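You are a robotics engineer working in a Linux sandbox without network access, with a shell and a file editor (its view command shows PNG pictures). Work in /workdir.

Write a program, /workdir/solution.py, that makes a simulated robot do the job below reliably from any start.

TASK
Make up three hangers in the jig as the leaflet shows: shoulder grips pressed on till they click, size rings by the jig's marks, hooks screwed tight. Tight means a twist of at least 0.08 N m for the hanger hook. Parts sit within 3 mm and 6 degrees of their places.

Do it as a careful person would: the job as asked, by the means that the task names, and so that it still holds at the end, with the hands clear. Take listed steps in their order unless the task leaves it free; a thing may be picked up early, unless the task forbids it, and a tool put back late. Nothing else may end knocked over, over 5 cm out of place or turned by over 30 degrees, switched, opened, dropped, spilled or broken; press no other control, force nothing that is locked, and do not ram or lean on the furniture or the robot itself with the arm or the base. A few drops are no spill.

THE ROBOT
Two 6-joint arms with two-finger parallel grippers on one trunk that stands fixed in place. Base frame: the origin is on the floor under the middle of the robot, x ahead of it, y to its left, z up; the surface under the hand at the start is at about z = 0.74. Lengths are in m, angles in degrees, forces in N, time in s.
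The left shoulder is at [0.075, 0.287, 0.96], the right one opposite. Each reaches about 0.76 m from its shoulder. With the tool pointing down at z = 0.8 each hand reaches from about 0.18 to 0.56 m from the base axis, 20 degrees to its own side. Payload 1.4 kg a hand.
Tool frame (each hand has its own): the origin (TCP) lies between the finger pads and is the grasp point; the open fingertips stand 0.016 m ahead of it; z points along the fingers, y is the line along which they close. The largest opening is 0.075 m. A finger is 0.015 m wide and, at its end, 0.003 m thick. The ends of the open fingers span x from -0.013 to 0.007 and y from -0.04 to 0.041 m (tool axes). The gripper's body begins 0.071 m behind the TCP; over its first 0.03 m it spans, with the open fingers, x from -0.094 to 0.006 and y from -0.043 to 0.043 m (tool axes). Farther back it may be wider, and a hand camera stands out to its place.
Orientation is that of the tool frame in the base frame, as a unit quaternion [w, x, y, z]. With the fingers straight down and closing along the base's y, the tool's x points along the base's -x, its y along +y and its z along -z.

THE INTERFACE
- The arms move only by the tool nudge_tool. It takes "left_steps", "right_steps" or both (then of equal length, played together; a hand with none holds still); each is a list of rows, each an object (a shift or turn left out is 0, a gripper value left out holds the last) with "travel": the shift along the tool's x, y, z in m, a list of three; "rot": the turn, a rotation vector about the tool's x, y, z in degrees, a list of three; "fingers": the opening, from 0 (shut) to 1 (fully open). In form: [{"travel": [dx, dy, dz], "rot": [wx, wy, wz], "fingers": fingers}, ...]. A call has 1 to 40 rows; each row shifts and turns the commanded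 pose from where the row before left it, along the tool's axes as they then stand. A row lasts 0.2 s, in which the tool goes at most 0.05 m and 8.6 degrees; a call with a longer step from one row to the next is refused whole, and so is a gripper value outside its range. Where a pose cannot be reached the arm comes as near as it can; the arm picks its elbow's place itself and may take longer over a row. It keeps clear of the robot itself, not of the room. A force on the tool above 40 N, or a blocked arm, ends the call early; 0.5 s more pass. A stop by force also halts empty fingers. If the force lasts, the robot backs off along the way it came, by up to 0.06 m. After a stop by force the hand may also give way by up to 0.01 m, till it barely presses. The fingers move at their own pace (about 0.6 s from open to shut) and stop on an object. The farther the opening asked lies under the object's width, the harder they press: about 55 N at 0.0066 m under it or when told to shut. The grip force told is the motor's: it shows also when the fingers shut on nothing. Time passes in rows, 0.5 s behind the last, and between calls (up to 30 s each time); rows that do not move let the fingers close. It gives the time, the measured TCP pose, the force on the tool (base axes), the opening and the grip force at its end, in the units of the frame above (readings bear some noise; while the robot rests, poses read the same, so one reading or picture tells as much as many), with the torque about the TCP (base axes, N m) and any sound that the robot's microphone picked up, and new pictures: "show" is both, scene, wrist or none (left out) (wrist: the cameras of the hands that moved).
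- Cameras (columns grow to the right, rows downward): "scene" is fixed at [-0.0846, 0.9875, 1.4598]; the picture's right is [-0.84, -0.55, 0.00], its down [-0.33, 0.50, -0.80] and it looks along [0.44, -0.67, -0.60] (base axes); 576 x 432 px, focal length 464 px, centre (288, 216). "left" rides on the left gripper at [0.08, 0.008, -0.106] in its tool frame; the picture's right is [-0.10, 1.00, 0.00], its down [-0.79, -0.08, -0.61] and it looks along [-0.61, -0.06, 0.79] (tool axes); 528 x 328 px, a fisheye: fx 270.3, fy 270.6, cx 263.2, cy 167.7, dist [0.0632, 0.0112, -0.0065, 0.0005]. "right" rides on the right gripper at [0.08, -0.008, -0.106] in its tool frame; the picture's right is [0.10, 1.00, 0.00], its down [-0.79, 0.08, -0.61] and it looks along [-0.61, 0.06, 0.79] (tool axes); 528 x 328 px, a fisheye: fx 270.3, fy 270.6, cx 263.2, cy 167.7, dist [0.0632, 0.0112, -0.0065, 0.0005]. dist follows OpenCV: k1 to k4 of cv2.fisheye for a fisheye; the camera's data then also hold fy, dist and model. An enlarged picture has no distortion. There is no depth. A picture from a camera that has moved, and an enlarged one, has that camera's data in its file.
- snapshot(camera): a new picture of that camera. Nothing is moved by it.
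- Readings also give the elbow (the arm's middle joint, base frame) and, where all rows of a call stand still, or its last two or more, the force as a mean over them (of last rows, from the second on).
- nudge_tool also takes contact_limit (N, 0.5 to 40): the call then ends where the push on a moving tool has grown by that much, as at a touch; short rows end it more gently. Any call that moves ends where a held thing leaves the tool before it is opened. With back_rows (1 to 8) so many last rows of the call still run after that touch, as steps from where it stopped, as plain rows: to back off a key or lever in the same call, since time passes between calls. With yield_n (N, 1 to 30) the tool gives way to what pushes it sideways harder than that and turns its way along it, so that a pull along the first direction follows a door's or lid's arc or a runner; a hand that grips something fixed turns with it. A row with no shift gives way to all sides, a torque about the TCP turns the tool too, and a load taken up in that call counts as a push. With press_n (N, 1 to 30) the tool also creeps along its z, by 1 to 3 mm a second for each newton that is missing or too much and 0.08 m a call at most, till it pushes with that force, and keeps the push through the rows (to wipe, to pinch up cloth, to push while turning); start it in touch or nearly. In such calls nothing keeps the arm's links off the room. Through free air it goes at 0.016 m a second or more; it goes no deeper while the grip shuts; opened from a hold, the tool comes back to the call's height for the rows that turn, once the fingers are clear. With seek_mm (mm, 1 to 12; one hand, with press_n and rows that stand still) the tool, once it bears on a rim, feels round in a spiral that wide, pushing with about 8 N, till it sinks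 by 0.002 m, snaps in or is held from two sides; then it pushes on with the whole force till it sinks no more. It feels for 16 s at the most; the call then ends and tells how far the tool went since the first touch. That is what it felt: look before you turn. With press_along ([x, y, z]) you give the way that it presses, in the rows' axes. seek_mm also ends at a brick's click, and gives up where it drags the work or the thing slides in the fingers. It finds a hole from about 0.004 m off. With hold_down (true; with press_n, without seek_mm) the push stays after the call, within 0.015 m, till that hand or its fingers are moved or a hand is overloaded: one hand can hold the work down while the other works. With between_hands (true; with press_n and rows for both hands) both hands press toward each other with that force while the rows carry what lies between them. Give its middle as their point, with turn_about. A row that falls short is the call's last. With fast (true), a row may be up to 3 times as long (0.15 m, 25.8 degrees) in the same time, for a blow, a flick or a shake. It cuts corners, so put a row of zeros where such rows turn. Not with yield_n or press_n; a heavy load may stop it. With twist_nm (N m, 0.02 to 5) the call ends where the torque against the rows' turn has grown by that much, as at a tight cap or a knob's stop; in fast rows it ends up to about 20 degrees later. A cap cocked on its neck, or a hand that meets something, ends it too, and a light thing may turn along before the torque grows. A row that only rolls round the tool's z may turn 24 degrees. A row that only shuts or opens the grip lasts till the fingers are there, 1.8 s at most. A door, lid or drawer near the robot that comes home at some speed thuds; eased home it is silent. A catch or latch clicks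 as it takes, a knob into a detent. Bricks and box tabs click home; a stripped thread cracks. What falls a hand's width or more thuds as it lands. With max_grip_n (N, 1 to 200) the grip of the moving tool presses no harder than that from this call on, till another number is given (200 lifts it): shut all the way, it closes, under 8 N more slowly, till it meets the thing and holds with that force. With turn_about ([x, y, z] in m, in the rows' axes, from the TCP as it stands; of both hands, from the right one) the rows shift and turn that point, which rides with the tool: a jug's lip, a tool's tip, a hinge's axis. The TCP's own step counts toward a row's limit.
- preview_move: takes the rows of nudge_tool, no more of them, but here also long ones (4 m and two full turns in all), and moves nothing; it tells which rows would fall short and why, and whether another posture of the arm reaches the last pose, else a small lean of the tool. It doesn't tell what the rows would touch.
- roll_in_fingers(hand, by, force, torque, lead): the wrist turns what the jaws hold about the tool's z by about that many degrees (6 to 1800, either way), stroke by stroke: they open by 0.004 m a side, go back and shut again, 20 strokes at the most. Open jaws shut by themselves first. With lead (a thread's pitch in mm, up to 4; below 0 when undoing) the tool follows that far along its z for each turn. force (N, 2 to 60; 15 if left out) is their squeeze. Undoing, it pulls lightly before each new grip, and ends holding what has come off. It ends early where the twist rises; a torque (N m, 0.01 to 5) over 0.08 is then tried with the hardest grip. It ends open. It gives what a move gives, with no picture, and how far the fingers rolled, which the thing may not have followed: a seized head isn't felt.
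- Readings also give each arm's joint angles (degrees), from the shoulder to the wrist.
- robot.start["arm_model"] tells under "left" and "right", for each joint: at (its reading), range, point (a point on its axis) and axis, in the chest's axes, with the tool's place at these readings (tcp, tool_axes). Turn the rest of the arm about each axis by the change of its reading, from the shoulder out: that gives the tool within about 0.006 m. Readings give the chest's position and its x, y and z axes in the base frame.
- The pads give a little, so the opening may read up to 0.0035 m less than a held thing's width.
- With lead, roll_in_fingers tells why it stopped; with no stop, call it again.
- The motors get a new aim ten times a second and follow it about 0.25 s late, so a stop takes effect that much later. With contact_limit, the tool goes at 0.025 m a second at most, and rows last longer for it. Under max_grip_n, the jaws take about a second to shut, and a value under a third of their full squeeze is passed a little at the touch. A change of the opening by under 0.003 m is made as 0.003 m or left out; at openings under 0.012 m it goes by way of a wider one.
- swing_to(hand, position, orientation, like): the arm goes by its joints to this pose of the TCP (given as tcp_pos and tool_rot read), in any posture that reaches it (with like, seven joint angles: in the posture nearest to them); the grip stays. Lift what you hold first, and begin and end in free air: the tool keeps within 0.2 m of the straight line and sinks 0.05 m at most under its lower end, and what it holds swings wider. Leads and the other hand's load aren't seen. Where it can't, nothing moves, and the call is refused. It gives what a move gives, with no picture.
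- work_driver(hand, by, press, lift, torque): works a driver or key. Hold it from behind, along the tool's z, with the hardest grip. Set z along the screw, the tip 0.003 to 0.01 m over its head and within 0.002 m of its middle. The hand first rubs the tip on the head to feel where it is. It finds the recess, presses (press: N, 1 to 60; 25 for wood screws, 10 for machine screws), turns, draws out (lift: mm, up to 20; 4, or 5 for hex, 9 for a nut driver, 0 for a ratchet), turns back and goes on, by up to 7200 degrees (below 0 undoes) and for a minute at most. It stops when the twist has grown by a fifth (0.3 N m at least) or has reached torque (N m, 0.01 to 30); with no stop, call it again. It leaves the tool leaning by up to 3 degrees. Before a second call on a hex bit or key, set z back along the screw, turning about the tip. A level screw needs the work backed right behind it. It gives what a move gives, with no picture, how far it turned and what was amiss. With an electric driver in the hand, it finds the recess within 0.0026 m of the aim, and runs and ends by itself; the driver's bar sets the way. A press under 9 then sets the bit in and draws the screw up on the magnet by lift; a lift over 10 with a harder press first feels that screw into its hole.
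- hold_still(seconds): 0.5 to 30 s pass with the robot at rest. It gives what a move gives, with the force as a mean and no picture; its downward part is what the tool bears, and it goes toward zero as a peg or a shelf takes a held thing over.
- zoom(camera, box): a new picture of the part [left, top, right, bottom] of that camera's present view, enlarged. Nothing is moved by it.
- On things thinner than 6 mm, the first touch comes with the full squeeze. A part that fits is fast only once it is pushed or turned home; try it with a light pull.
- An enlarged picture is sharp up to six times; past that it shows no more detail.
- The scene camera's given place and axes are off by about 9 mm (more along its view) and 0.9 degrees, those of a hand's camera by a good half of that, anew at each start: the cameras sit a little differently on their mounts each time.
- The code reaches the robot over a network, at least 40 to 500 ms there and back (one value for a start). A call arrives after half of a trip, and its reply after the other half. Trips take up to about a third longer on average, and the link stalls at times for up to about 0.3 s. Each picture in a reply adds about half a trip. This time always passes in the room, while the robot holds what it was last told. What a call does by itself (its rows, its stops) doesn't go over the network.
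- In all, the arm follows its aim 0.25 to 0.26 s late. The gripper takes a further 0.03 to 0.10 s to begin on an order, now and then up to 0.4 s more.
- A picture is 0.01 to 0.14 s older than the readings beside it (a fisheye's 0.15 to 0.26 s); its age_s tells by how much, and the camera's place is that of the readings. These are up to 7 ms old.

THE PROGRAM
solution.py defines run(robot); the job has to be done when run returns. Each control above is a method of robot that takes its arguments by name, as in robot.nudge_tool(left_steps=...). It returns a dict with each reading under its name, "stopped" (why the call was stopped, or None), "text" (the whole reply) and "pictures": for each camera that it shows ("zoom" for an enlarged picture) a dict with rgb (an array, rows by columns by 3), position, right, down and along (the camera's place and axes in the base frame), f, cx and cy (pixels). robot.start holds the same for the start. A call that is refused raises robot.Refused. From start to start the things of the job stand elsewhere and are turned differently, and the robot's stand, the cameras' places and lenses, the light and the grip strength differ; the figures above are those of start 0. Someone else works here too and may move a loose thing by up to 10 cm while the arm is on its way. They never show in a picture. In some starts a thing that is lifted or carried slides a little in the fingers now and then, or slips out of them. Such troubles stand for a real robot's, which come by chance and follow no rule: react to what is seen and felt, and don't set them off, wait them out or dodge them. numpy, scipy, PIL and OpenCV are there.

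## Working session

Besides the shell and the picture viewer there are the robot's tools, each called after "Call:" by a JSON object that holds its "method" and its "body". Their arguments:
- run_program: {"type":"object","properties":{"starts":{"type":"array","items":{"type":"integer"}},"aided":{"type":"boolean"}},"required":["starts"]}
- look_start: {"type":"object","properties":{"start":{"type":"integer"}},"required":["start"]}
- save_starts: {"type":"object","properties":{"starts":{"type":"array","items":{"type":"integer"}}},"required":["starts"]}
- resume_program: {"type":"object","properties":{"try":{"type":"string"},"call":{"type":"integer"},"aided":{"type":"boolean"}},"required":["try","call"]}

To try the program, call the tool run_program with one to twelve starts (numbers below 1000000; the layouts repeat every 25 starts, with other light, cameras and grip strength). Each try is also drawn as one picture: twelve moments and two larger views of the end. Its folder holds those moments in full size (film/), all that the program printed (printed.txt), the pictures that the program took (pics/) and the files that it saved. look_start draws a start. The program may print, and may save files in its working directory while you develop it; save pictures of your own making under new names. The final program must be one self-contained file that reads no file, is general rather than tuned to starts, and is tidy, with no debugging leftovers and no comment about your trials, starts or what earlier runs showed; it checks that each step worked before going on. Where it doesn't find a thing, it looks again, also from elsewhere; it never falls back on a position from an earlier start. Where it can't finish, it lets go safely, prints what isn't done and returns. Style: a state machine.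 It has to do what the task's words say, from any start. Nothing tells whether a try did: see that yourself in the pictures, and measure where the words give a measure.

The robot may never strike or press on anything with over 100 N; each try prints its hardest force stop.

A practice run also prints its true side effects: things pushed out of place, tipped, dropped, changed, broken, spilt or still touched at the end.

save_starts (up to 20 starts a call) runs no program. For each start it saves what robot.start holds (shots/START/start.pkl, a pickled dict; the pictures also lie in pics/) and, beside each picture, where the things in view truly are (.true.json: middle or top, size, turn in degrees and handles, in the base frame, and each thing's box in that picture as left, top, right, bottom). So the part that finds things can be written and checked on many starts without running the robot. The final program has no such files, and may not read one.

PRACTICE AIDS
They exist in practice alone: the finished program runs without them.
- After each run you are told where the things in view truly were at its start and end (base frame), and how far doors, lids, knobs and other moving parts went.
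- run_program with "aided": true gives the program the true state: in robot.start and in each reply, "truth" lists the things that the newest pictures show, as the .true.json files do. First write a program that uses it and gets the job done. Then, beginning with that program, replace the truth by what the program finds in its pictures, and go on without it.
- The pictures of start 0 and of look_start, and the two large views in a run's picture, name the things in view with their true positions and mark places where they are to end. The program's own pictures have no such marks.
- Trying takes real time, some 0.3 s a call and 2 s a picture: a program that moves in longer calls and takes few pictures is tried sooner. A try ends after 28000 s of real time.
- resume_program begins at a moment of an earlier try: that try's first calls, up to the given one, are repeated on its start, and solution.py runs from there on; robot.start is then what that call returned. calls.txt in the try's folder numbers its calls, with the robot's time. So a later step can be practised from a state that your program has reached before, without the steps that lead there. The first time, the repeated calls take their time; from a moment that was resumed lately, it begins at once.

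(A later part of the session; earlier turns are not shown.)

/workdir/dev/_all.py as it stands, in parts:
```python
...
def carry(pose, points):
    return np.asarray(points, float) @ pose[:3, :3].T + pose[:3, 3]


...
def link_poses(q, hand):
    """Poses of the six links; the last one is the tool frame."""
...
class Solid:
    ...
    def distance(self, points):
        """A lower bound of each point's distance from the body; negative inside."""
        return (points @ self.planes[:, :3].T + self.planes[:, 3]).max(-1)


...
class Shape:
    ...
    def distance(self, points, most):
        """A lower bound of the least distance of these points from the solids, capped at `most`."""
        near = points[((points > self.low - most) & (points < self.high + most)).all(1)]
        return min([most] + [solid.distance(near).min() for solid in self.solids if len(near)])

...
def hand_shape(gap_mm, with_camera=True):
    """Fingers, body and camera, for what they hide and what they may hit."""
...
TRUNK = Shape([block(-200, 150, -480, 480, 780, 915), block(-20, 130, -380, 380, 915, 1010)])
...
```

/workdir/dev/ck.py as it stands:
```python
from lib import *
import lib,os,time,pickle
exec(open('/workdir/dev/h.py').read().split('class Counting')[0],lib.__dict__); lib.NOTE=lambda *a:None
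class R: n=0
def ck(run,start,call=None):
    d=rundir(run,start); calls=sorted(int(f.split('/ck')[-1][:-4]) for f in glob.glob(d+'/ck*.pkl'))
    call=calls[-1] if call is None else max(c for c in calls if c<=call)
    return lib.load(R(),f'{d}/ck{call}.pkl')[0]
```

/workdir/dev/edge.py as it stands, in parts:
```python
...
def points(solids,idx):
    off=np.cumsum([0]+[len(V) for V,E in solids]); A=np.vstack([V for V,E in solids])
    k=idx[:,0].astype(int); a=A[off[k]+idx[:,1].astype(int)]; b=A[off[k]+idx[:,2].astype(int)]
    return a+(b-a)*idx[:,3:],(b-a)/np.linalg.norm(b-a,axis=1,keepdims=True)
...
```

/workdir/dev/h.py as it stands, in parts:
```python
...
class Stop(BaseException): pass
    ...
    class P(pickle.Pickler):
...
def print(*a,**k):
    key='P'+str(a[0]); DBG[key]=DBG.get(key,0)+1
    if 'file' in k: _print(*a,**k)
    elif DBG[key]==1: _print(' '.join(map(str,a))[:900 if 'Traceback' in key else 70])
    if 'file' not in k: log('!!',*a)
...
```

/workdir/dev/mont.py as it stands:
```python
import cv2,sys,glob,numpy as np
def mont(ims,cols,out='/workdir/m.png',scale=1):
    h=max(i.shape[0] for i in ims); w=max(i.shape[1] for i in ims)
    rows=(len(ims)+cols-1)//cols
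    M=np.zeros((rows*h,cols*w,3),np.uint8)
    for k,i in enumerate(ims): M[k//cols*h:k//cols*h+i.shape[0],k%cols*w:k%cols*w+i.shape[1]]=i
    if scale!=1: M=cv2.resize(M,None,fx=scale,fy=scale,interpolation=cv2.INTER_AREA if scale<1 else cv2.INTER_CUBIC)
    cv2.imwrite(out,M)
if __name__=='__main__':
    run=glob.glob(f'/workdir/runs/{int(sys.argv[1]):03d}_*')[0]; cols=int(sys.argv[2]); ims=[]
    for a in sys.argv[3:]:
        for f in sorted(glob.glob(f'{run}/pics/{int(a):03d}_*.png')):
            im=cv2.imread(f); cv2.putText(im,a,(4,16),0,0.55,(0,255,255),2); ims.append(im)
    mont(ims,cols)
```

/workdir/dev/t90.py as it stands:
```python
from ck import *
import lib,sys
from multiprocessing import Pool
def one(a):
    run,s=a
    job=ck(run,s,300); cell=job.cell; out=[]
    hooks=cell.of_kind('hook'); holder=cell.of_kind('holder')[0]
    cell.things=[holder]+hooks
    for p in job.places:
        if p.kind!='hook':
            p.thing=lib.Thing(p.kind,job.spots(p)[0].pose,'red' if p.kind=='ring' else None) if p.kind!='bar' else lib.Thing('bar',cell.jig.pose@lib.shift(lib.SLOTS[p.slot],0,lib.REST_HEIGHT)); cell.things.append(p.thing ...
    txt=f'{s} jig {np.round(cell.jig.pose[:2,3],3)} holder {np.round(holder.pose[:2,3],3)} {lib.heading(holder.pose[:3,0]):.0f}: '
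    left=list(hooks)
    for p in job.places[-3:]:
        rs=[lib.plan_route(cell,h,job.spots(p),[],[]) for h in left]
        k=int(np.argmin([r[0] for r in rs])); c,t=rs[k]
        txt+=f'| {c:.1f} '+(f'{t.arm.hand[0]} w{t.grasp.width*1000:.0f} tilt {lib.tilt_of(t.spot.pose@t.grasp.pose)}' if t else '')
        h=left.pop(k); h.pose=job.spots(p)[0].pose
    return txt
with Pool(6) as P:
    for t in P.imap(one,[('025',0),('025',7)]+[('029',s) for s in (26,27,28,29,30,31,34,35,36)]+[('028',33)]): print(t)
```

```bash
cd /workdir/dev && sed -i "s/('025',0),('025',7)/(25,0),(25,7)/; s/'029'/29/; s/'028'/28/" t90.py && time python3 t90.py; nproc
```

```text
0 jig [0.43 0.21] holder [ 0.47 -0.23] 177: | 0.8 r w48 tilt 61| 0.1 r w48 tilt 41| 0.1 r w48 tilt 41
7 jig [0.43 0.38] holder [ 0.5  -0.01] 177: | 0.2 l w48 tilt 20| 0.5 l w48 tilt 40| 0.9 l w48 tilt 50
26 jig [0.59 0.08] holder [ 0.59 -0.31] 1: | 1.0 r w48 tilt 61| 0.3 r w48 tilt 44| 0.4 r w48 tilt 36
27 jig [0.45 0.34] holder [ 0.59 -0.06] 5: | 1.3 l w48 tilt 60| inf | 1.5 r w48 tilt 67
28 jig [0.41 0.23] holder [ 0.49 -0.22] 35: | 1.1 r w48 tilt 61| 0.5 r w48 tilt 48| 0.6 r w48 tilt 44
29 jig [0.4  0.23] holder [ 0.48 -0.2 ] 5: | 0.8 r w48 tilt 61| 0.3 r w48 tilt 44| 0.1 r w48 tilt 41
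30 jig [0.53 0.21] holder [ 0.63 -0.19] 6: | 4.0 l w4 tilt 60| 1.0 r w48 tilt 61| 0.4 r w48 tilt 48
31 jig [0.47 0.23] holder [ 0.54 -0.2 ] 175: | 1.6 r w48 tilt 67| 0.6 r w48 tilt 54| 0.8 r w48 tilt 53
34 jig [0.59 0.17] holder [ 0.56 -0.24] 2: | 2.8 l w4 tilt 60| 1.0 r w48 tilt 61| 0.4 r w48 tilt 44
35 jig [0.46 0.22] holder [ 0.56 -0.2 ] 29: | 1.7 l w4 tilt 60| 0.8 r w48 tilt 54| 0.8 r w48 tilt 53
36 jig [0.47 0.23] holder [ 0.59 -0.2 ] 15: | 1.5 r w48 tilt 67| 0.7 r w48 tilt 54| 1.2 r w48 tilt 60
33 jig [0.42 0.32] holder [ 0.56 -0.11] 173: | 0.8 l w48 tilt 50| 1.5 r w48 tilt 67| 0.8 r w48 tilt 61
2
real	0m5.268s
user	0m9.837s
sys	0m0.152s
```

```bash
cd /workdir && n=$(grep -n "did not click" runs/029_start28/log.txt | head -1 | cut -d: -f1); sed -n "$((n-24)),$((n+42))p" runs/029_start28/log.txt | cut -c1-130; grep -c . runs/029_start28/log.txt;  for s in 26 27 28 29 30 31 34 35 36; do echo -n "$s: "; grep -c "HEARD" runs/029_start$s/log.txt; grep "press" runs/029_start$s/log.txt | grep -E "snap|click" | awk '{printf "%s/%s ", $2,$3}'; echo; done
```

```text
  depth -0.4 0.0 4.4 0.5 0.2 -0.7
  o317 c541 l bar 0.97/49/0.98/3 | -0.0 1.4 -0.6 0.1 0.0 0.1
  o318 c542 r bar 0.91/133/0.82/10 | -0.5 1.2 0.8 0.2 0.5 0.0
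  o319,320 c542 l grip 0.80/309/0.97/14 | 0.5 -2.6 -2.0 -5.1 -1.5 0.4
  depth -0.3 2.6 2.5 5.2 1.1 -0.3
FASTEN call 542 cpu 197 [the left grip of the middle hanger] 
  o321 c548 l jig 0.85/700/0.83/2 | -0.2 0.7 -0.0 0.0 0.1 -0.0
  o322 c549 l bar 0.95/82/0.91/1 | -0.2 0.4 -0.1 0.1 -0.6 0.0
  o323 c549 l grip 0.96/224/0.97/12 | -0.7 -2.4 -1.1 -4.3 0.5 0.8
  lined 2 0.35 -0.05 0.00 0.55 -0.57 -0.18
  press 4 2.1 0.9 0.7 19.1 
  press 7 3.1 1.1 0.8 18.7 
  press 10 3.9 1.4 0.7 18.2 
  press 13 4.7 1.6 0.4 17.9 
  press 16 5.5 1.8 0.4 17.8 
  press 19 6.3 1.7 0.5 17.3 
  press 22 7.1 2.4 0.5 16.7 
  press 25 7.8 4.3 0.9 15.1 
  press 0 8.6 -0.2 0.3 17.5 
  press 0 8.6 -0.6 0.0 17.5 
  press 0 8.6 -0.8 -0.0 17.2 
  o324 c570 l bar 0.93/65/0.95/1 | 0.5 0.4 0.1 0.0 -0.5 -0.1
  o325 c570 l grip 0.97/234/0.97/1 | -0.6 0.2 0.8 -1.0 0.6 0.2
  depth 0.6 -0.2 1.8 0.9 -0.7 0.2
!! FASTEN: the grip did not click home
RECOVER call 570 cpu 201 [the left grip of the middle hanger] 
CHOOSE call 575 cpu 201 [the left grip of the middle hanger] 
FASTEN call 575 cpu 201 [the left grip of the middle hanger] 
  o326 c579 l jig 0.82/700/0.82/2 | -0.2 0.5 -0.2 0.1 0.1 0.0
  o327 c580 l bar 0.77/106/0.96/1 | 0.4 0.2 0.1 0.0 -0.7 -0.1
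  o328 c580 l grip 0.92/225/0.97/3 | -0.0 0.1 -3.3 -0.1 0.7 0.7
  lined 3 0.21 -0.18 0.00 0.50 -0.75 -0.02
  press 4 2.1 -0.0 -0.3 17.8 
  press 7 3.1 -0.0 -0.4 17.3 
  press 10 3.9 -0.1 -0.5 16.9 
  HEARD snap call 590
  press 13 4.7 0.2 -0.7 15.7 snap
  o329 c594 l bar 0.75/108/0.98/1 | 0.8 0.3 0.3 0.0 -0.5 -0.0
  o330 c594 l grip 0.87/221/0.97/1 | -0.1 0.5 -1.0 -0.2 0.6 0.7
  depth 0.1 -0.5 0.0 0.1 -0.6 0.7
CHOOSE call 594 cpu 205 [the right grip of the middle hanger] 
PICK call 594 cpu 205 [the right grip of the middle hanger] grip at 0.227 0.265 left w32 final tilt 10>10
  o331 c600 l grip 0.95/203/0.98/0 | 0.4 -2.5 -0.2 0.0 -0.1 -0.2
  o332 c603 l grip 0.95/171/0.98/1 | 0.2 -0.1 -0.2 -0.1 -0.3 0.1
  o333 c606 l grip 0.88/171/0.98/1 | 0.4 -0.2 -0.2 -0.2 -0.3 -0.1
  gap 30.8 off -0.3 -0.0 -0.0 0.2 0.1 -0.2 q 9 13 147 14 83 -28
  o334 c613 l grip* 0.90/138/0.91/1 | -0.0 0.3 0.1 1.6 1.7 -0.2
DELIVER call 613 cpu 207 [the right grip of the middle hanger] 
  o335 c616 l jig 0.88/700/0.31/1 | -0.1 -0.3 0.2 0.0 -0.0 -0.1
  o336 c617 l grip* 0.94/137/0.78/0 | -0.5 -0.1 0.6 0.1 0.1 0.2
  o337 c620 l jig 0.87/700/0.24/0 | 0.0 -0.1 -0.1 -0.0 -0.0 -0.0
  o338 c621 l grip* 0.89/140/0.91/0 | -0.4 -0.1 0.2 -0.2 0.8 -0.1
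  o339 c626 r jig 0.82/616/0.51/1 | -0.4 0.8 -0.2 -0.0 -0.0 0.1
  o340 c627 l bar 0.92/55/0.99/1 | 0.7 0.1 0.0 0.1 -0.8 -0.1
  o341 c628 r bar 0.84/135/0.55/1 | 0.1 0.5 0.2 0.0 -0.1 -0.3
  o342,343 c628 l grip* 0.78/388/0.87/1 | 0.9 -0.1 -0.7 -0.1 -1.4 -0.1
  miss 3.09 -3.28 0.00 -0.24 -1.66 -0.07 q 30 46 76 50 95 34
  lined 1 0.47 -0.22 0.00 0.49 -1.19 -0.07
  o344 c630 l bar 0.92/76/0.99/1 | 0.2 0.5 -0.0 0.1 -0.6 -0.0
  o345 c631 r bar 0.85/142/0.59/1 | 0.1 0.4 0.0 0.1 -0.1 -0.3
  o346,347 c631 l grip* 0.79/386/0.85/0 | 0.1 0.0 -0.0 0.0 -0.0 0.1
  miss 0.15 0.17 0.00 0.42 -0.96 -0.05 q 30 46 75 49 94 34
  o348 c634 l bar 0.97/50/0.98/2 | -0.0 1.0 -0.0 0.1 -0.4 -0.0
  o349 c635 r bar 0.86/127/0.53/2 | -0.2 0.5 -0.2 0.1 -0.1 -0.3
  o350,351 c635 l grip* 0.81/307/0.95/0 | -0.1 0.1 -0.3 0.2 1.2 0.4
  depth 0.6 0.1 5.0 -0.2 -2.3 0.3
  o352 c639 l bar 0.98/71/0.91/3 | -0.1 1.5 0.1 0.1 -0.3 0.1
1154
26: 6
13/6.9 16/7.2 16/7.6 13/5.4 16/6.7 
27: 6
16/7.0 16/6.8 16/6.2 13/5.1 16/5.6 16/5.4 
28: 5
16/6.3 16/6.8 13/4.7 16/6.2 13/3.9 
29: 6
13/5.2 13/5.7 13/4.7 16/6.2 16/4.5 0/8.6 
30: 6
16/7.3 16/7.8 13/5.5 16/7.1 13/5.0 16/6.4 
31: 6
13/6.0 16/7.3 16/5.9 16/6.5 16/5.2 16/5.8 
34: 1
13/6.5 
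35: 6
16/6.7 13/6.2 16/5.9 16/6.5 16/5.2 16/5.7 
36: 6
16/6.7 16/7.3 16/5.9 16/6.5 13/4.4 13/5.1 
```

```bash
cd /workdir && grep -E "^PICK|!!|GIVE" runs/029_start34/log.txt | cut -c1-150 | head -40; for s in 26 27 28 29 30 31 34 35 36; do echo -n "$s: "; grep -E "\* " runs/029_start$s/log.txt | grep -v BAD | awk -F'|' '{split($2,a," "); d=sqrt(a[1]^2+a[2]^2+a[3]^2); r=sqrt(a[4]^2+a[5]^2+a[6]^2); if(d>3.5||r>5){split($1,b," "); printf "%s:%s(%.0f,%.0f) ", b[2],b[4],d,r}}'; echo; done
```

```text
PICK call 95 cpu 43 [the bar of the far hanger] bar at 0.549 0.394 left w26 relay tilt 18>18
PICK call 130 cpu 48 [the bar of the far hanger] bar at 0.501 0.407 left w5 final tilt 32>58
PICK call 195 cpu 66 [the bar of the middle hanger] bar at 0.586 0.534 left w26 relay tilt 36>36
PICK call 235 cpu 70 [the bar of the middle hanger] bar at 0.533 0.496 left w5 final tilt 32>58
PICK call 292 cpu 91 [the bar of the near hanger] bar at 0.565 -0.057 left w26 relay tilt 36>36
PICK call 328 cpu 111 [the bar of the near hanger] bar at 0.557 0.584 left w5 final tilt 26>64
PICK call 387 cpu 128 [the left grip of the far hanger] grip at 0.435 0.118 left w32 final tilt 34>34
PICK call 468 cpu 151 [the right grip of the far hanger] grip at 0.461 0.208 left w32 final tilt 46>46
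PICK call 500 cpu 158 [the right grip of the far hanger] grip at 0.586 0.593 left w32 final tilt 46>46
!! CHOOSE: no arm can bring a grip to its place
!! CHOOSE: no arm can bring a grip to its place
!! CHOOSE: no arm can bring a grip to its place
PICK call 549 cpu 172 [the right grip of the far hanger] grip at 0.618 0.594 left w32 final tilt 46>46
!! CHOOSE: no arm can bring a grip to its place
!! CHOOSE: no arm can bring a grip to its place
!! CHOOSE: no arm can bring a grip to its place
!! CHOOSE: no arm can bring a grip to its place
!! CHOOSE: no arm can bring a grip to its place
PICK call 610 cpu 195 [the right grip of the far hanger] grip at 0.618 0.594 left w32 final tilt 46>46
GIVE_UP call 647 cpu 198 [the right grip of the far hanger] 
!! Not done: the right grip of the far hanger, the left grip of the middle hanger, the right grip of the middle hanger, the left grip of the near hang
!! calls 654 cpu 198 done 4 MB 145
26: 
27: c416:bar*(5,3) c423:bar*(6,4) 
28: c147:bar*(4,3) c233:bar*(4,1) 
29: c157:bar*(6,5) c171:bar*(4,4) c386:bar*(1,8) c402:bar*(1,7) c418:bar*(1,8) c422:bar*(5,4) c426:bar*(9,5) 
30: c1138:hook*(14,10) c1142:hook*(6,6) 
31: c1135:hook*(22,26) c1657:hook*(13,19) c1683:hook*(1,8) 
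34: c360:bar*(4,4) 
35: c1121:hook*(5,7) c1193:hook*(4,4) c1215:hook*(4,4) c1237:hook*(4,3) 
36: c321:bar*(5,3) c576:grip*(4,1) 
```

```bash
cd /workdir && awk '/^FASTEN.*grip/{hdr=$0; buf=""; snap=0} {buf=buf"\n"$0} /HEARD/{snap=1} /^CHOOSE/{ if(hdr!="" && !snap && buf!~/did not click/) print buf; hdr=""}' runs/029_start28/log.txt | cut -c1-120; grep -n "depth" runs/029_start28/log.txt | tail -16; sed -n '/^PICK call 468/,/^PICK call 549/p' runs/029_start34/log.txt | cut -c1-130 | head -50
```

```text
FASTEN call 788 cpu 260 [the right grip of the near hanger] 
  o411 c792 l jig 0.80/688/0.77/0 | -0.0 -0.1 0.3 0.0 0.0 -0.0
  o412 c793 l bar 0.91/76/0.77/1 | -0.3 -0.7 -0.1 -0.0 -0.1 0.1
  o413 c793 l grip 0.90/230/0.95/14 | -0.3 2.4 -2.4 5.3 0.4 0.2
  lined 2 0.44 0.10 0.00 -0.82 -0.21 0.31
  press 4 2.1 -0.1 -0.6 18.5 
  press 7 3.0 0.1 -0.8 17.7 
  press 10 3.8 0.1 -0.9 17.3 
  press 13 4.6 0.1 -1.1 17.1 
  press 16 5.4 0.2 -1.2 16.8 
  press 19 6.2 0.2 -1.2 16.4 
  press 22 7.0 1.5 -2.2 15.3 
  press 25 7.7 2.6 -2.8 13.0 
  press 0 8.5 -0.6 0.5 16.6 
  press 0 8.5 -1.1 0.4 16.5 
  press 0 8.5 -1.1 0.5 16.4 
  o414 c814 l bar 0.94/74/0.76/1 | 0.0 -0.7 -0.1 -0.0 0.0 0.1
  o415 c814 l grip 0.89/233/0.98/1 | -0.2 -0.6 0.4 0.5 0.1 0.6
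  depth 0.2 0.6 1.4 -0.5 -0.1 0.6
CHOOSE call 814 cpu 263 [the ring of the far hanger] 
1101:  depth -0.1 0.0 0.8 0.9 0.4 111.9
1107:  depth -1.0 -0.1 -0.1 -0.0 1.8 -0.3
1110:  depth -1.3 -0.8 -0.4 0.1 0.8 -0.3
1113:  depth -0.6 0.6 -0.6 0.5 -1.4 -0.3
1116:  depth 0.1 -0.6 0.0 0.2 0.6 -0.4
1119:  depth 0.1 0.6 0.0 -0.2 -2.2 0.2
1122:  depth 0.1 -0.6 0.1 0.1 -0.5 0.8
1125:  depth 0.2 0.6 0.1 -0.2 -1.4 0.1
1129:  depth 0.4 0.6 1.4 -0.0 -1.5 0.7
1132:  depth -0.3 -0.5 0.1 -0.5 0.6 -1.2
1135:  depth 0.0 0.2 -0.3 0.2 1.0 -0.6
1138:  depth -0.8 0.5 0.5 1.0 0.2 -1.9
1141:  depth 0.3 -0.1 0.6 -1.0 -0.2 6.2
1144:  depth -0.3 0.6 1.2 -0.1 0.2 1.1
1147:  depth -0.4 0.3 1.4 0.7 0.2 1.1
1151:  depth -0.3 0.1 0.3 0.1 1.4 0.4
PICK call 468 cpu 151 [the right grip of the far hanger] grip at 0.461 0.208 left w32 final tilt 46>46
  o232 c472 l grip 0.87/208/0.49/1 | -0.4 -0.3 -0.0 0.1 0.3 0.2
  o233 c475 l grip 0.89/204/0.42/0 | -0.1 -0.4 0.2 0.2 -0.0 -0.3
  o234 c478 l grip 0.91/186/0.36/0 | 0.2 0.0 -0.1 -0.0 -0.2 0.4
  gap 30.8 off 1.0 -1.0 0.3 0.3 0.1 0.2 q 13 29 139 -37 86 -5
  o235 c485 l grip* 0.91/168/0.29/0 | -0.1 0.1 0.3 -0.3 -0.8 -0.1
DELIVER call 485 cpu 154 [the right grip of the far hanger] 
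  o236 c488 l jig 0.00/0/0.00/0 BAD | 0.0 0.0 0.0 0.0 0.0 0.0
  o237 c489 l grip* 0.89/168/0.22/1 | 1.0 0.3 -0.1 -0.0 -0.5 0.2
  o238 c492 l jig 0.00/0/0.00/0 BAD | 0.0 0.0 0.0 0.0 0.0 0.0
  o239 c493 l grip* 0.89/166/0.31/0 | -0.0 0.0 -0.1 -0.4 0.8 0.1
  lined 1 0.05 -0.14 -0.00 0.18 -0.16 0.19
  o240 c500 l grip 0.88/209/0.51/0 | -0.8 -0.3 0.1 0.1 -0.2 -0.2
CHOOSE call 500 cpu 155 [the right grip of the far hanger] 
PICK call 500 cpu 158 [the right grip of the far hanger] grip at 0.586 0.593 left w32 final tilt 46>46
  o241 c504 l grip 0.89/209/0.49/1 | 0.3 0.0 -0.5 0.1 -0.3 0.1
  o242 c507 l grip 0.85/212/0.40/1 | 0.2 0.4 -0.3 0.2 -0.2 0.7
  o243 c510 l grip 0.85/180/0.33/1 | 0.4 -0.5 0.0 0.2 -0.2 -0.4
  gap 30.8 off -0.1 0.2 -0.7 -0.0 -0.0 -0.1 q -28 55 83 -9 93 1
  o244 c518 l grip* 0.92/171/0.38/0 | 0.3 0.2 0.1 0.6 -0.5 -0.1
DELIVER call 518 cpu 160 [the right grip of the far hanger] 
  o245 c521 l jig 0.87/264/0.92/4 | 2.0 0.3 0.1 0.0 0.0 0.1
  o246 c522 l grip* 0.95/173/0.29/2 | -0.7 0.2 0.6 -0.1 -1.9 -0.1
  o247 c525 l jig 0.91/260/0.92/5 | -1.1 -0.6 -0.2 0.0 -0.0 -0.1
  o248 c526 l grip* 0.91/170/0.20/0 | -0.8 0.0 -0.1 -0.1 1.6 -0.0
  lined 2 -0.63 -0.28 -0.00 0.03 -0.32 -0.06
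  o249 c534 l grip 0.86/205/0.51/1 | 0.3 0.2 0.1 -0.0 0.3 -0.1
CHOOSE call 534 cpu 162 [the right grip of the far hanger] 
!! CHOOSE: no arm can bring a grip to its place
RECOVER call 534 cpu 164 [the right grip of the far hanger] 
CHOOSE call 539 cpu 164 [the right grip of the far hanger] 
!! CHOOSE: no arm can bring a grip to its place
RECOVER call 539 cpu 167 [the right grip of the far hanger] 
CHOOSE call 544 cpu 167 [the right grip of the far hanger] 
!! CHOOSE: no arm can bring a grip to its place
RECOVER call 544 cpu 169 [the right grip of the far hanger] 
CHOOSE call 549 cpu 169 [the right grip of the far hanger] 
PICK call 549 cpu 172 [the right grip of the far hanger] grip at 0.618 0.594 left w32 final tilt 46>46
```

```bash
cd /workdir && cat src/f_finding.py; sed -n '/^class Fit/,$p' src/b_vision.py
```

```text
# ---------------------------------------------------------------- finding things on the table

# A kind's shape and colours, the radius of a close look at it, the support that a fit needs, and, seen
# from above as it rests on the table: its pose, the height of its top and the turns that differ.
Kind = collections.namedtuple('Kind', 'shape colours radius support resting top turns')
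BAR_LYING = shift(0.0495, 0, 0.006) @ ry(-90)
KINDS = {'jig': Kind(JIG, ['pale'], 0.2, 0.76, np.eye(4), 0.02, range(-12, 13, 4)),
         'holder': Kind(HOLDER, ['pale'], 0.12, 0.62, np.eye(4), 0.011, range(0, 180, 5)),
         'bar': Kind(BAR, ['brown'], 0.1, 0.65, BAR_LYING, 0.009, range(0, 360, 4)),
         'ring': Kind(RING, ['yellow', 'green', 'red'], 0.045, 0.58, np.eye(4), 0.009, [0]),
         'grip': Kind(GRIP, ['pale'], 0.045, 0.62, np.eye(4), 0.012, range(0, 180, 15)),
         'hook': Kind(HOOK, ['brass'], 0.065, 0.55, np.eye(4), 0.0, [])}
CELL = 3 * MM


class Thing:
    """A thing and where it is taken to be."""

    def __init__(self, kind, pose, colour=None):
        self.kind, self.shape, self.pose = kind, KINDS[kind].shape, pose
        self.colour, self.least_support = colour or KINDS[kind].colours[0], KINDS[kind].support

    @property
    def middle(self):
        return carry(self.pose, self.shape.middle)

    def doubt(self, slide, turn):
        """Covariance, in the thing's axes, of a slide (mm) and a turn (degrees) on what it rests on."""
        lean = 1.5 if self.kind == 'hook' else 0.4
        return spread([slide, slide, 0.4, lean, lean, turn], inverse(self.pose) @ shift(*self.pose[:3, 3]))

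    def slide_to(self, pose):
        """Takes on just that part of a new pose that is a slide and a turn on a level."""
        self.pose = rz(heading(pose[:3, :3] @ self.pose[0, :3])) @ self.pose
        self.pose[:2, 3] += (carry(pose, self.shape.middle) - self.middle)[:2]


def covered(view, screens):
    """The pixels that these placed shapes cover."""
    mask = np.zeros(view.rgb.shape[:2], np.uint8)
    for shape, pose in screens:
        for solid in shape.solids:
            corners = carry(inverse(view.pose) @ pose, solid.corners[::len(solid.corners) // 24 + 1])
            points = np.vstack([(corners + corner) / 2 for corner in corners])
            pixels = view.pixels(points[points[:, 2] > 0.01]).clip(-3000, 3000).astype(np.int32)
            if len(pixels):
                cv2.fillConvexPoly(mask, cv2.convexHull(pixels), 1)
    return cv2.dilate(mask, np.ones((5, 5))) > 0


def table_tone(view, screens):
    """The logarithms of the red, green and blue of the bare table in a picture."""
    rows, columns = np.nonzero(~covered(view, screens))
    rows, columns = rows[::7], columns[::7]
    x, y = view.on_level(np.c_[columns, rows], TABLE)[:, :2].T
    pixels = np.log(view.smooth[rows, columns][(x > 0.25) & (x < 0.75) & (abs(y) < 0.8)] + 6)
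    pixels = pixels[pixels[:, 1] > np.percentile(pixels[:, 1], 80) - 0.4]
    warmth = pixels[:, 0] - pixels[:, 2]
    return np.median(pixels[abs(warmth - np.percentile(warmth, 75)) < 0.05], axis=0)


@functools.lru_cache(maxsize=None)
def footprint(kind, turn):
    """A thing seen from above, as a filter that scores 1 for a perfect match."""
    shape, pose = KINDS[kind].shape, rz(turn) @ KINDS[kind].resting
    half = int(shape.radius / CELL) + 8
    inside = np.zeros((2 * half + 1, 2 * half + 1), np.uint8)
    for solid in shape.solids:
        cells = carry(pose, solid.corners)[:, 1::-1] / CELL + half
        cv2.fillConvexPoly(inside, cv2.convexHull((cells * 16).astype(np.int32)), 1, shift=4)
    border = cv2.dilate(inside, np.ones((11, 11))) - cv2.dilate(inside, np.ones((3, 3)))
    return (inside / inside.sum() - border / border.sum()).astype(np.float32)


def level_grid(low, high, z, step=CELL):
    """Points between two corners on a level, as an array of rows and columns."""
    return np.stack(np.meshgrid(*(np.arange(a, b, step) for a, b in zip(low, high)), [z], indexing='ij'), -1)[:, :, 0]


def resting_guesses(view, screens, kind, low, high, most):
    """What looks like this kind of thing on the table between two corners, the likeliest first."""
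    shape, colours, _, _, resting, top, turns = KINDS[kind]
    grid = level_grid(low - shape.radius - 0.02, high + shape.radius + 0.02, TABLE + top)
    pixels, guesses = view.project(grid), []
    seen = view.inside(pixels) & (view.sample(pixels, covered(view, screens).astype(np.float32)) < 0.5)
    allowed = ((grid[..., :2] >= low) & (grid[..., :2] <= high)).all(-1)
    for colour in colours:
        level = np.where(seen, view.shows(colour, pixels) - 0.5, 0).astype(np.float32)
        best, turned = np.zeros(level.shape), np.zeros(level.shape)
        for turn in turns:
            score = cv2.filter2D(level, -1, footprint(kind, turn), borderType=cv2.BORDER_CONSTANT) * allowed
            best, turned = np.maximum(best, score), np.where(score > best, turn, turned)
        for _ in range(most):
            cell = np.unravel_index(best.argmax(), best.shape)
            if best[cell] < 0.4:
                break
            guesses.append((best[cell], Thing(kind, shift(*grid[cell][:2], TABLE) @ rz(turned[cell]) @ resting, colour)))
            best[np.linalg.norm(grid - grid[cell], axis=2) < min(shape.radius, 0.04) + 0.004] = 0
    return [thing for _, thing in sorted(guesses, key=lambda guess: -guess[0])]


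def mark_patches(view, screens, jig):
    """Per ring colour: the places across the jig, on a millimetre grid, at which its plate shows that colour."""
    grid = level_grid((-0.1, -0.065), (0.1, 0.065), PLATE_HEIGHT + 0.3 * MM, MM).reshape(-1, 3)
    grid = grid[unhidden(view, carry(jig.pose, grid), screens, 0.0)]
    pixels = view.project(carry(jig.pose, grid))[None]
    return {colour: grid[view.shows(colour, pixels)[0], 0] for colour in KINDS['ring'].colours} if len(grid) else {}
class Fit:
    """A shape's pose fitted to pictures, from a guess whose doubt is given per axis of the shape (m, rad)."""

    def __init__(self, shape, views, guess, doubt, screens=(), reaches=(8, 4, 2), start=None, most=700):
        doubt = np.asarray(doubt, float)
        prior = np.diag(doubt ** -2.0) if doubt.ndim == 1 else np.linalg.inv(doubt)
        self.pose = guess if start is None else start
        self.information, self.support, self.count = np.zeros((6, 6)), 0.0, 0
        for reach in reaches:
            traces = [Trace(view, shape, self.pose, screens, reach, most) for view in views]
            self.count = sum(len(trace.points) for trace in traces)
            if self.count < 8:
                self.support = 0.0
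                break
            for width in np.geomspace(reach / 2, max(reach / 5, 0.6), 4):
                gaps, weights, slopes = map(np.concatenate, zip(*(t.pull(self.pose, width) for t in traces)))
                noise = max(width / 2, 0.4) ** 2 + (MODEL_ERROR * np.linalg.norm(slopes[:, :3], axis=1)) ** 2
                weights = weights / (noise * max(1.0, weights.sum() / (INDEPENDENT_EDGES * len(views))))
                self.information = slopes.T @ (slopes * weights[:, None])
                pull = slopes.T @ (weights * gaps) - prior @ step_between(guess, self.pose)
                self.pose = self.pose @ from_step(np.linalg.solve(self.information + prior, pull))
            self.support = np.concatenate([t.pull(self.pose, 0.9)[1] for t in traces]).mean() / 0.8
        self.covariance, moved = np.linalg.inv(self.information + prior), step_between(guess, self.pose)
        self.surprise = moved @ prior @ moved


def best_shifts(view, shape, pose, screens, reach, count=3):
    """Shifts (px) of a shape's outline within the reach that lay it best on the picture's edges."""
    trace = Trace(view, shape, pose, screens, 1, 400)
    if len(trace.points) < 8:
        return []
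    light = 0.5 * view.smooth.mean(2) + 40
    gx, gy = (cv2.Sobel(view.smooth, cv2.CV_32F, a, b, scale=1 / 8) for a, b in ((1, 0), (0, 1)))
    bins = np.round(np.arctan2(trace.normals[:, 1], trace.normals[:, 0]) * 8 / np.pi).astype(int) % 8
    score = np.zeros((2 * reach + 1, 2 * reach + 1), np.float32)
    for k in np.unique(bins):
        c, s = np.float32(np.cos(k * np.pi / 8)), np.float32(np.sin(k * np.pi / 8))
        edge = np.linalg.norm(c * gx + s * gy, axis=2) - 1.5 * np.linalg.norm(c * gy - s * gx, axis=2)
        edge = cv2.dilate(np.clip((edge / light - 0.02) / 0.08, 0, 1), np.ones((3, 3)))
        edge = np.pad(cv2.GaussianBlur(edge, (0, 0), 1.2), reach, constant_values=edge.mean())
        for u, v in np.round(trace.pixels[bins == k]).astype(int):
            score += edge[v:v + 2 * reach + 1, u:u + 2 * reach + 1]
    rows, cols = np.nonzero(score == cv2.dilate(score, np.ones((9, 9))))
    order = np.argsort(-score[rows, cols])[:count]
    return [(trace.pixels.mean(0), np.array([cols[i], rows[i]]) - reach) for i in order]


def colour_share(views, thing, pose, screens):
    """How much of a thing at this pose, as far as it is in sight, has the thing's colour."""
    points, hits = carry(pose, thing.shape.core), [[False]]
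    for view in views:
        pixels = view.project(points[unhidden(view, points, screens)])
        hits += [view.shows(thing.colour, pixels[None])[0]] if len(pixels) else []
    return np.concatenate(hits).mean()


def shifted_starts(view, shape, pose, doubt, screens):
    """Poses, swung about the eye from this one, whose outlines lie best on the picture's edges."""
    eye = shift(*view.pose[:3, 3])
    distance = np.linalg.norm(carry(pose, shape.middle) - eye[:3, 3])
    reach = int(np.clip(3 * np.sqrt(doubt.diagonal()[:3].max()) * view.focal[0] / distance, 8, 150))
    turns = [np.cross(view.rays(middle), view.rays(middle + offset))
             for middle, offset in best_shifts(view, shape, pose, screens, reach)]
    return [eye @ from_step(np.r_[0, 0, 0, turn]) @ inverse(eye) @ pose for turn in turns]


def search_fit(thing, views, guess, doubt, screens, starts=(), rounds=5):
    """The best Fit for a guess that may be many pixels off; the doubt is a covariance.

    Till a fit is beyond doubt, the search begins anew, in turn near the guess and near the best fit so far.
    """
    fits = [Fit(thing.shape, views, guess, doubt, screens, start=start) for start in (guess, *starts)]
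    trial, random = guess, np.random.default_rng(0)
    for attempt in range(rounds):
        for view in views:
            for start in shifted_starts(view, thing.shape, trial, doubt, screens):
                fit = Fit(thing.shape, [view], guess, doubt, screens, (10, 6, 4, 2), start)
                fits.append(Fit(thing.shape, views, guess, doubt, screens, start=fit.pose) if views[1:] else fit)
        most = max(fit.count for fit in fits) + 1
        for fit in fits:
            fit.share = colour_share(views, thing, fit.pose, screens)
            fit.score = fit.support * np.sqrt(fit.count / most) + 0.3 * fit.share - 0.006 * fit.surprise
        fits = [max(fits, key=lambda fit: fit.score)]
        if fits[0].support > FULL_SUPPORT or most <= FEWEST_EDGES:
            break
        trial = (guess, fits[0].pose)[attempt % 2] @ from_step(random.multivariate_normal(np.zeros(6), doubt / 2))
    best = fits[0]
    best.good = best.count >= FEWEST_EDGES and best.support > max(thing.least_support, 0.72 - 0.5 * best.share)
    return best
```

```bash
cd /workdir && for s in 26 27 28 29 30 31 35 36; do echo -n "$s: "; grep -B1 -E "^FASTEN.*grip" runs/029_start$s/log.txt | grep depth | awk '{printf "y%s z%s r%s, ", $3,$4,$5}'; echo;  echo -n "   after: "; grep -A1 -E "depth" runs/029_start$s/log.txt | grep -B1 -E "^CHOOSE.*(grip|ring of the far)" | grep depth | awk '{printf "y%s z%s, ", $3,$4}'; echo; done; grep -B6 -A12 "slipped" runs/029_start27/log.txt | cut -c1-140;  grep -B5 -A3 "slipped" runs/028_start27/log.txt | cut -c1-140; grep -l slipped runs/*/log.txt
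```

```text
26: y-0.7 z1.3 r0.8, y-0.4 z1.3 r0.9, y-0.4 z1.2 r0.9, y-1.1 z1.2 r-0.1, y0.4 z1.1 r-0.5, y-0.7 z1.3 r0.7, 
   after: y-0.2 z-0.2, y-0.5 z-0.2, y-0.5 z0.1, y-0.5 z0.1, y0.4 z-0.1, y-0.5 z-0.2, 
27: y1.1 z1.8 r-0.0, y-0.5 z1.0 r-0.4, y-1.1 z1.7 r0.3, y-0.8 z1.2 r-0.8, y0.7 z1.4 r-1.1, y0.5 z1.5 r0.2, 
   after: y0.5 z-0.0, y-0.6 z0.3, y-0.7 z-0.1, y-0.4 z0.3, y0.1 z0.2, y0.6 z0.6, 
28: y-0.5 z1.7 r2.6, y0.4 z1.3 r-0.4, y2.6 z2.5 r5.2, y0.5 z1.6 r0.0, y0.4 z1.2 r-1.7, y-2.7 z4.6 r0.8, 
   after: y-0.7 z0.6, y0.5 z0.1, y-0.5 z0.0, y-0.3 z0.9, y0.8 z-0.1, y0.6 z1.4, 
29: y-0.7 z1.8 r1.3, y1.8 z1.3 r0.9, y-0.1 z1.5 r1.1, y-0.5 z1.2 r-1.0, y0.5 z0.1 r-0.2, y-2.3 z4.1 r-2.6, 
   after: y-0.6 z0.7, y0.4 z0.3, y-0.3 z0.9, y0.1 z0.7, y0.8 z-0.0, y0.4 z0.3, 
30: y1.0 z2.0 r0.3, y-0.2 z1.0 r0.0, y-0.3 z1.4 r2.1, y-0.8 z1.4 r-0.6, y-0.3 z1.4 r0.2, y1.0 z1.2 r0.7, 
   after: y0.6 z0.1, y-0.5 z-0.1, y-0.5 z0.2, y-0.6 z-0.3, y-0.6 z-0.1, y0.4 z0.1, 
31: y-0.4 z1.3 r1.3, y-0.6 z1.2 r-1.0, y-0.3 z1.5 r2.0, y0.3 z1.0 r0.5, y-0.8 z1.2 r-1.3, y0.3 z1.9 r0.5, 
   after: y-0.6 z0.3, y-0.6 z-0.2, y-0.4 z0.4, y0.4 z0.1, y-0.4 z0.6, y-0.4 z0.1, 
35: y-0.7 z1.8 r1.1, y0.8 z1.1 r0.5, y0.6 z2.2 r-1.2, y-0.5 z1.5 r-0.0, y0.4 z0.7 r0.9, y-0.2 z2.1 r0.9, 
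   after: y-0.6 z-0.0, y0.6 z-0.4, y0.4 z-0.0, y-0.6 z-0.1, y0.5 z-0.3, y-0.2 z-0.2, 
36: y-0.6 z1.1 r1.0, y0.7 z1.2 r0.4, y-0.1 z1.2 r-2.5, y0.4 z1.2 r0.7, y0.1 z1.6 r-0.6, y1.4 z1.9 r0.6, 
   after: y-0.6 z0.0, y0.7 z-0.3, y0.5 z0.3, y0.2 z0.6, y0.5 z-0.1, y0.6 z0.5, 
left_tcp_pos: [0.42, 0.5805, 0.7853]
left_tool_rot: [0.115, -0.223, 0.967, 0.032]
left_force: [-0.3, 0.5, -2.6]
left_ft_torque: [0.05, -0.06, 0.05]
left_finger_gap: 0.0
left_grasp_force: 
!! PICK: the bar slipped out of the fingers
RECOVER call 229 cpu 89 [the bar of the middle hanger] 
CHOOSE call 235 cpu 89 [the bar of the middle hanger] 
SURVEY call 235 cpu 89 [the bar of the middle hanger] 
  o148 c238 l jig 0.88/700/0.91/3 | -0.3 -0.5 -0.4 -0.1 0.2 -0.1
  o149 c240 l bar 0.90/563/0.90/1 | -0.1 2.7 -0.1 0.0 0.2 0.9
CHOOSE call 240 cpu 91 [the bar of the middle hanger] 
PICK call 240 cpu 94 [the bar of the middle hanger] bar at 0.413 0.564 left w26 relay tilt 18>18
  o150 c246 l bar 0.90/304/0.87/0 | -1.6 1.3 0.1 -0.1 -0.1 -0.5
  o151 c249 l bar 0.91/302/0.92/1 | 0.4 -0.2 -0.2 -0.4 -0.1 0.0
  o152 c252 l bar 0.87/303/0.94/1 | 0.3 -0.0 -0.1 -0.4 -0.1 -0.0
  gap 25.9 off 0.8 -0.4 -0.5 -0.5 0.2 0.2 q -37 50 85 32 88 -12
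  o153 c261 l bar* 0.94/164/0.81/4 | 0.8 -0.6 1.6 -1.9 -0.4 -0.2
left_tool_rot: [-0.13, 0.7, 0.696, 0.089]
left_force: [0.5, 0.4, 0.7]
left_ft_torque: [0.03, 0.03, -0.01]
left_finger_gap: 0.0
left_grasp_force: 46
!! DELIVER: the grip slipped out of the fingers
GIVE_UP call 794 cpu 226 [the left grip of the far hanger] 
FINISH call 800 cpu 226 [the left grip of the far hanger] 
!! not done: the left grip of the far hanger
runs/028_start27/log.txt
runs/029_start27/log.txt
runs/029_start35/log.txt
```

```bash
cd /workdir && grep -B32 "slipped" runs/028_start27/log.txt | cut -c1-160; ls runs/028_start27 | grep -v -E "^o|^ck" ; grep -B22 "slipped" runs/029_start27/log.txt | cut -c1-200 | head -16; sed -n '1,112p' src/b_vision.py | grep -n -E "def |class |^[A-Z_]+ ?=" ; sed -n '/def shows/,/^class/p' src/b_vision.py
```

```text
  o329 c749 l grip 0.88/205/0.98/0 | -0.0 1.0 0.3 0.0 -0.1 0.1
  o330 c752 l grip 0.77/227/0.96/0 | -0.2 -0.1 0.1 -0.2 0.1 0.0
  o331 c755 l grip 0.77/227/0.98/5 | 0.0 0.8 -0.0 0.7 -0.5 -0.7
  gap 20.0 off 0.0 1.0 0.1 -0.2 -0.2 -0.0 q -56 48 92 47 79 79
  o332 c762 l grip* 0.75/128/0.88/0 | 0.4 -0.2 0.0 -0.2 -0.1 0.5
DELIVER call 762 cpu 221 [the left grip of the far hanger] 
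  o333 c766 l jig 0.67/692/0.69/13 | -0.5 2.8 -0.4 0.1 0.0 0.2
  o334 c767 l grip* 0.70/128/0.95/0 | 0.2 0.1 0.5 -0.4 -0.4 -0.0
  o335 c772 l jig 0.70/690/0.65/5 | -0.3 0.7 0.1 0.0 0.0 0.1
  o336 c773 l grip* 0.80/126/0.98/0 | 0.1 0.1 0.3 -0.2 0.0 0.1
  o337 c774 l bar 0.41/36/0.00/3 BAD | -0.7 0.7 -0.1 -0.0 1.5 0.1
!! DELIVER: the bar is not to be seen
RECOVER call 774 cpu 224 [the left grip of the far hanger] 
CHOOSE call 778 cpu 224 [the left grip of the far hanger] 
DELIVER call 778 cpu 224 [the left grip of the far hanger] 
  o338 c783 l jig 0.68/693/0.69/4 | 0.0 1.2 -0.4 0.1 0.0 0.1
  o339 c784 l grip* 0.71/128/0.98/0 | 0.0 -0.0 -0.1 0.3 -0.2 -0.1
  o340 c787 l jig 0.69/691/0.57/1 | 0.0 0.1 0.1 -0.0 -0.0 0.1
  o341 c788 l grip* 0.79/127/0.98/0 | 0.0 0.0 0.2 -0.2 0.2 -0.1
  o342 c789 l bar 0.37/36/0.00/3 BAD | -0.4 0.9 -0.0 -0.0 1.2 -0.0
!! DELIVER: the bar is not to be seen
RECOVER call 789 cpu 226 [the left grip of the far hanger] 
CHOOSE call 793 cpu 226 [the left grip of the far hanger] 
DELIVER call 793 cpu 226 [the left grip of the far hanger] 
  TEXT 794 stopped in row 31 (left hand): the held thing left the tool; the commanded pose is now the measured one | q -9 58 54 72 105 -99
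  STOPPED stopped in row 31 (left hand): the held thing left the tool; the commanded pose is now the measured one call 794 | clock: 1186.2
left_tcp_pos: [0.3112, 0.2041, 0.8045]
left_tool_rot: [-0.13, 0.7, 0.696, 0.089]
left_force: [0.5, 0.4, 0.7]
left_ft_torque: [0.03, 0.03, -0.01]
left_finger_gap: 0.0
left_grasp_force: 46
!! DELIVER: the grip slipped out of the fingers
calls.txt
film
film.png
lens.pkl
log.txt
pics
printed.txt
solution.py
things.pkl
  o138 c205 r jig 0.85/664/0.74/5 | -0.5 0.4 0.3 0.0 0.0 0.1
  o139,140 c205 l bar* 0.88/564/0.72/0 | 0.4 0.1 -0.0 0.1 -0.2 -0.1
  depth -0.4 0.2 0.3 -0.1 0.2 -0.1
  o141 c209 l jig 0.94/93/0.80/4 | -0.1 -0.4 -1.0 -0.1 0.1 -0.1
  o142 c210 r jig 0.85/664/0.73/8 | -0.5 0.5 0.5 0.0 -0.0 0.1
  o143,144 c210 l bar 0.86/706/0.71/0 | 0.1 -0.3 0.3 0.0 -0.6 0.2
  depth -0.1 0.4 0.3 -0.0 0.6 0.0
FASTEN call 210 cpu 85 [the bar of the far hanger] 
CHOOSE call 210 cpu 85 [the bar of the middle hanger] 
PICK call 210 cpu 87 [the bar of the middle hanger] bar at 0.417 0.569 left w26 relay tilt 18>18
  o145 c216 l bar 0.92/311/0.73/3 | -1.1 -0.5 -1.1 -0.6 -0.2 -0.3
  o146 c219 l bar 0.87/310/0.88/3 | 0.7 0.4 -0.5 -0.6 -0.1 0.0
  o147 c222 l bar 0.88/306/0.90/2 | 0.1 0.1 -0.3 -0.6 -0.1 0.0
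  gap 26.3 off 0.1 0.4 0.5 0.1 -0.0 -0.0 q -38 51 83 32 88 -11
  TEXT 229 stopped in row 6 (left hand): the held thing left the tool; the commanded pose is now the measured one | q -38 51 83 32 88 -11
  STOPPED stopped in row 6 (left hand): the held thing left the tool; the commanded pose is now the measured one call 229 | clock: 362.6
4:COLOURS = {'pale': lambda r, g, b: (b - r > 0.11) & (abs(r - g) < 0.35) & (g > -0.9),
12:class View:
15:    def __init__(self, picture, tone=np.zeros(3)):
25:    def _stretch(self, theta):
29:    def pixels(self, points):
37:    def project(self, points):
40:    def rays(self, pixels):
52:    def on_level(self, pixels, z):
56:    def inside(self, pixels, margin=2):
60:    def sample(self, pixels, image=None):
66:    def shows(self, colour, pixels):
73:class Solid:
76:    def __init__(self, corners):
82:    def hides(self, eye, points, margin):
97:    def distance(self, points):
102:def extrude(outline, axis, low, high):
108:def rectangle(a0, a1, b0, b1):
112:def block(x0, x1, y0, y1, z0, z1):
    def shows(self, colour, pixels):
        """Which pixels, of shape (n, m, 2), have this colour."""
        return COLOURS[colour](*np.moveaxis(np.log(self.sample(pixels) + 6) - self.tone, 2, 0))


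# ---------------------------------------------------------------- shapes

class Solid:
```

```bash
cd /workdir && grep -h -E "TEXT.*(body|itself|other arm)" runs/02[589]_*/log.txt | sed -E 's/TEXT [0-9]+ //' | cut -c1-250 | head -30; grep -h -E "^PICK.*hook.*relay" runs/02[589]_*/log.txt | cut -c1-150; grep -h "^!!" runs/029_*/log.txt | grep -v -E "calls|done|made up" | sort | uniq -c | sort -rn
```

```text
  left hand out of reach, approached as far as the arm can: row 1 (row 1: the arm would meet the robot's body; short by 0.008 m and 1.0 degrees) | q 40 21 133 18 91 17
  left hand out of reach, approached as far as the arm can: row 2 (row 2: the arm would meet the robot's body; short by 0.004 m and 0.0 degrees) | q 40 22 132 19 91 16
  left hand out of reach, approached as far as the arm can: row 4 (row 4: the arm would meet the robot's body; short by 0.006 m and 0.0 degrees) | q 31 11 138 20 105 49
  left hand out of reach, approached as far as the arm can: row 2 (row 2: the arm would meet the robot's body; short by 0.005 m and 1.0 degrees) | q 31 13 140 17 105 50
  left hand out of reach, approached as far as the arm can: row 1 (row 1: the arm would meet the robot's body; short by 0.004 m and 0.0 degrees) | q 68 59 59 41 101 27
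PICK call 1360 cpu 344 [the hook of the middle hanger] hook at 0.591 -0.056 right w48 relay tilt 48>48
PICK call 1045 cpu 248 [the hook of the far hanger] hook at 0.633 -0.190 right w48 relay tilt 48>48
PICK call 1047 cpu 263 [the hook of the far hanger] hook at 0.467 -0.198 right w48 relay tilt 41>41
PICK call 997 cpu 251 [the hook of the far hanger] hook at 0.501 -0.232 right w48 relay tilt 48>48
     31 !! DELIVER: the bar is not to be seen
     24 !! FASTEN: the hook does not get tight
      8 !! CHOOSE: no arm can bring a grip to its place
      5 !! DELIVER: the left arm did not arrive
      2 !! SURVEY: not all are found: hook
      2 !! PICK: the left arm did not arrive
      2 !! DELIVER: the grip is not to be seen at its spot
      1 !! PICK: the ring is not where it was
      1 !! PICK: the grip is not where it was
      1 !! PICK: the bar slipped out of the fingers
      1 !! PICK: it found no way there; nothing moved
      1 !! FASTEN: the grip did not click home
      1 !! DELIVER: the hook slipped out of the fingers
```

```bash
cd /workdir/dev && grep -E "^PICK|^FASTEN" ../runs/029_start27/log.txt | tail -8 | cut -c1-140; grep -B3 -A2 -E "TEXT.*body" ../runs/029_*/log.txt | grep -v "^--" | cut -c13-170 | grep -v TEXT; cat > t91.py <<'E'
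from lib import *
for q in [(40,21,133,18,91,17),(31,11,138,20,105,49),(31,13,140,17,105,50),(68,59,59,41,101,27)]:
    L=link_poses(np.array(q,float),'left'); P=carry(L[-1],hand_shape(50).points)
    d=[TRUNK.distance(P[k:k+1],0.2) for k in range(len(P))]; k=np.argmin(d)
    print(q,'tcp',L[-1][:3,3].round(3)*1000,'nearest',round(d[k]*1000),P[k]*1000,hand_shape(50).points[k]*1000,'min x',P[P[:,0].argmin()]*1000)
E
python3 t91.py
```

```text
FASTEN call 1099 cpu 322 [the ring of the near hanger] 
PICK call 1099 cpu 323 [the hook of the far hanger] hook at 0.522 -0.062 left w48 final tilt 60>60
FASTEN call 1164 cpu 331 [the hook of the far hanger] 
PICK call 1360 cpu 344 [the hook of the middle hanger] hook at 0.591 -0.056 right w48 relay tilt 48>48
PICK call 1423 cpu 360 [the hook of the middle hanger] hook at 0.519 -0.062 left w48 final tilt 54>54
FASTEN call 1474 cpu 379 [the hook of the middle hanger] 
PICK call 1682 cpu 398 [the hook of the near hanger] hook at 0.662 -0.049 right w48 final tilt 67>67
FASTEN call 1746 cpu 406 [the hook of the near hanger] 
start28/log.txt-  o232 c354 l grip 0.92/202/0.93/0 | -0.3 -1.8 -0.1 0.1 0.1 0.1
start28/log.txt-  o233 c357 l grip 0.95/171/0.98/1 | 0.5 -0.0 -0.1 -0.1 -0.4 -0.1
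start28/log.txt-  o234 c360 l grip 0.87/171/0.91/1 | -0.2 -0.0 -0.2 -0.1 -0.4 -0.1
start28/log.txt-  gap 30.8 off 2.0 0.7 -0.9 -0.2 1.0 -0.1 q 40 23 132 19 91 16
start28/log.txt-  o235 c375 l grip* 0.93/129/0.82/1 | 1.4 -0.5 -0.3 -0.6 -0.7 0.4
start29/log.txt-CHOOSE call 650 cpu 199 [the right grip of the far hanger] 
start29/log.txt-PICK call 650 cpu 200 [the right grip of the far hanger] grip at 0.254 0.175 left w32 final tilt 22>22
start29/log.txt-  o334 c654 l grip 0.92/179/0.67/0 | -0.0 -0.8 0.2 0.1 -0.3 0.1
start29/log.txt-  o335 c659 l grip 0.91/200/0.62/0 | -0.2 -0.2 -0.1 0.2 -0.2 0.2
start29/log.txt-!! PICK: the left arm did not arrive
start29/log.txt-RECOVER call 660 cpu 201 [the right grip of the far hanger] 
start29/log.txt-CHOOSE call 1052 cpu 311 [the ring of the far hanger] 
start29/log.txt-PICK call 1052 cpu 311 [the ring of the far hanger] ring at 0.247 -0.204 left w20 final tilt 27>27
start29/log.txt-  o498 c1056 l ring 0.92/256/0.46/1 | -0.8 -0.8 0.8 0.1 0.0 0.1
start29/log.txt-  o499 c1061 l ring 0.91/257/0.65/1 | 0.1 -0.5 0.8 -0.0 0.0 -0.0
start29/log.txt-  o500 c1066 l ring 0.92/255/0.51/1 | -0.4 -0.3 0.4 -0.0 0.1 -0.0
(40, 21, 133, 18, 91, 17) tcp [259. 120. 769.] nearest -9 [140.79 147.34 884.61] [ 102.    -24.   -130.86] min x [140.79 147.34 884.61]
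(31, 11, 138, 20, 105, 49) tcp [294. 172. 796.] nearest 6 [156.16 146.48 888.08] [ 102.     24.   -130.86] min x [156.16 146.48 888.08]
(31, 13, 140, 17, 105, 50) tcp [287. 176. 782.] nearest 1 [151.05 147.33 875.53] [ 102.     24.   -130.86] min x [151.05 147.33 875.53]
(68, 59, 59, 41, 101, 27) tcp [ 274. -197.  795.] nearest -5 [ 145.49 -123.28  874.04] [ 102.    -24.   -130.86] min x [ 145.49 -123.28  874.04]
```

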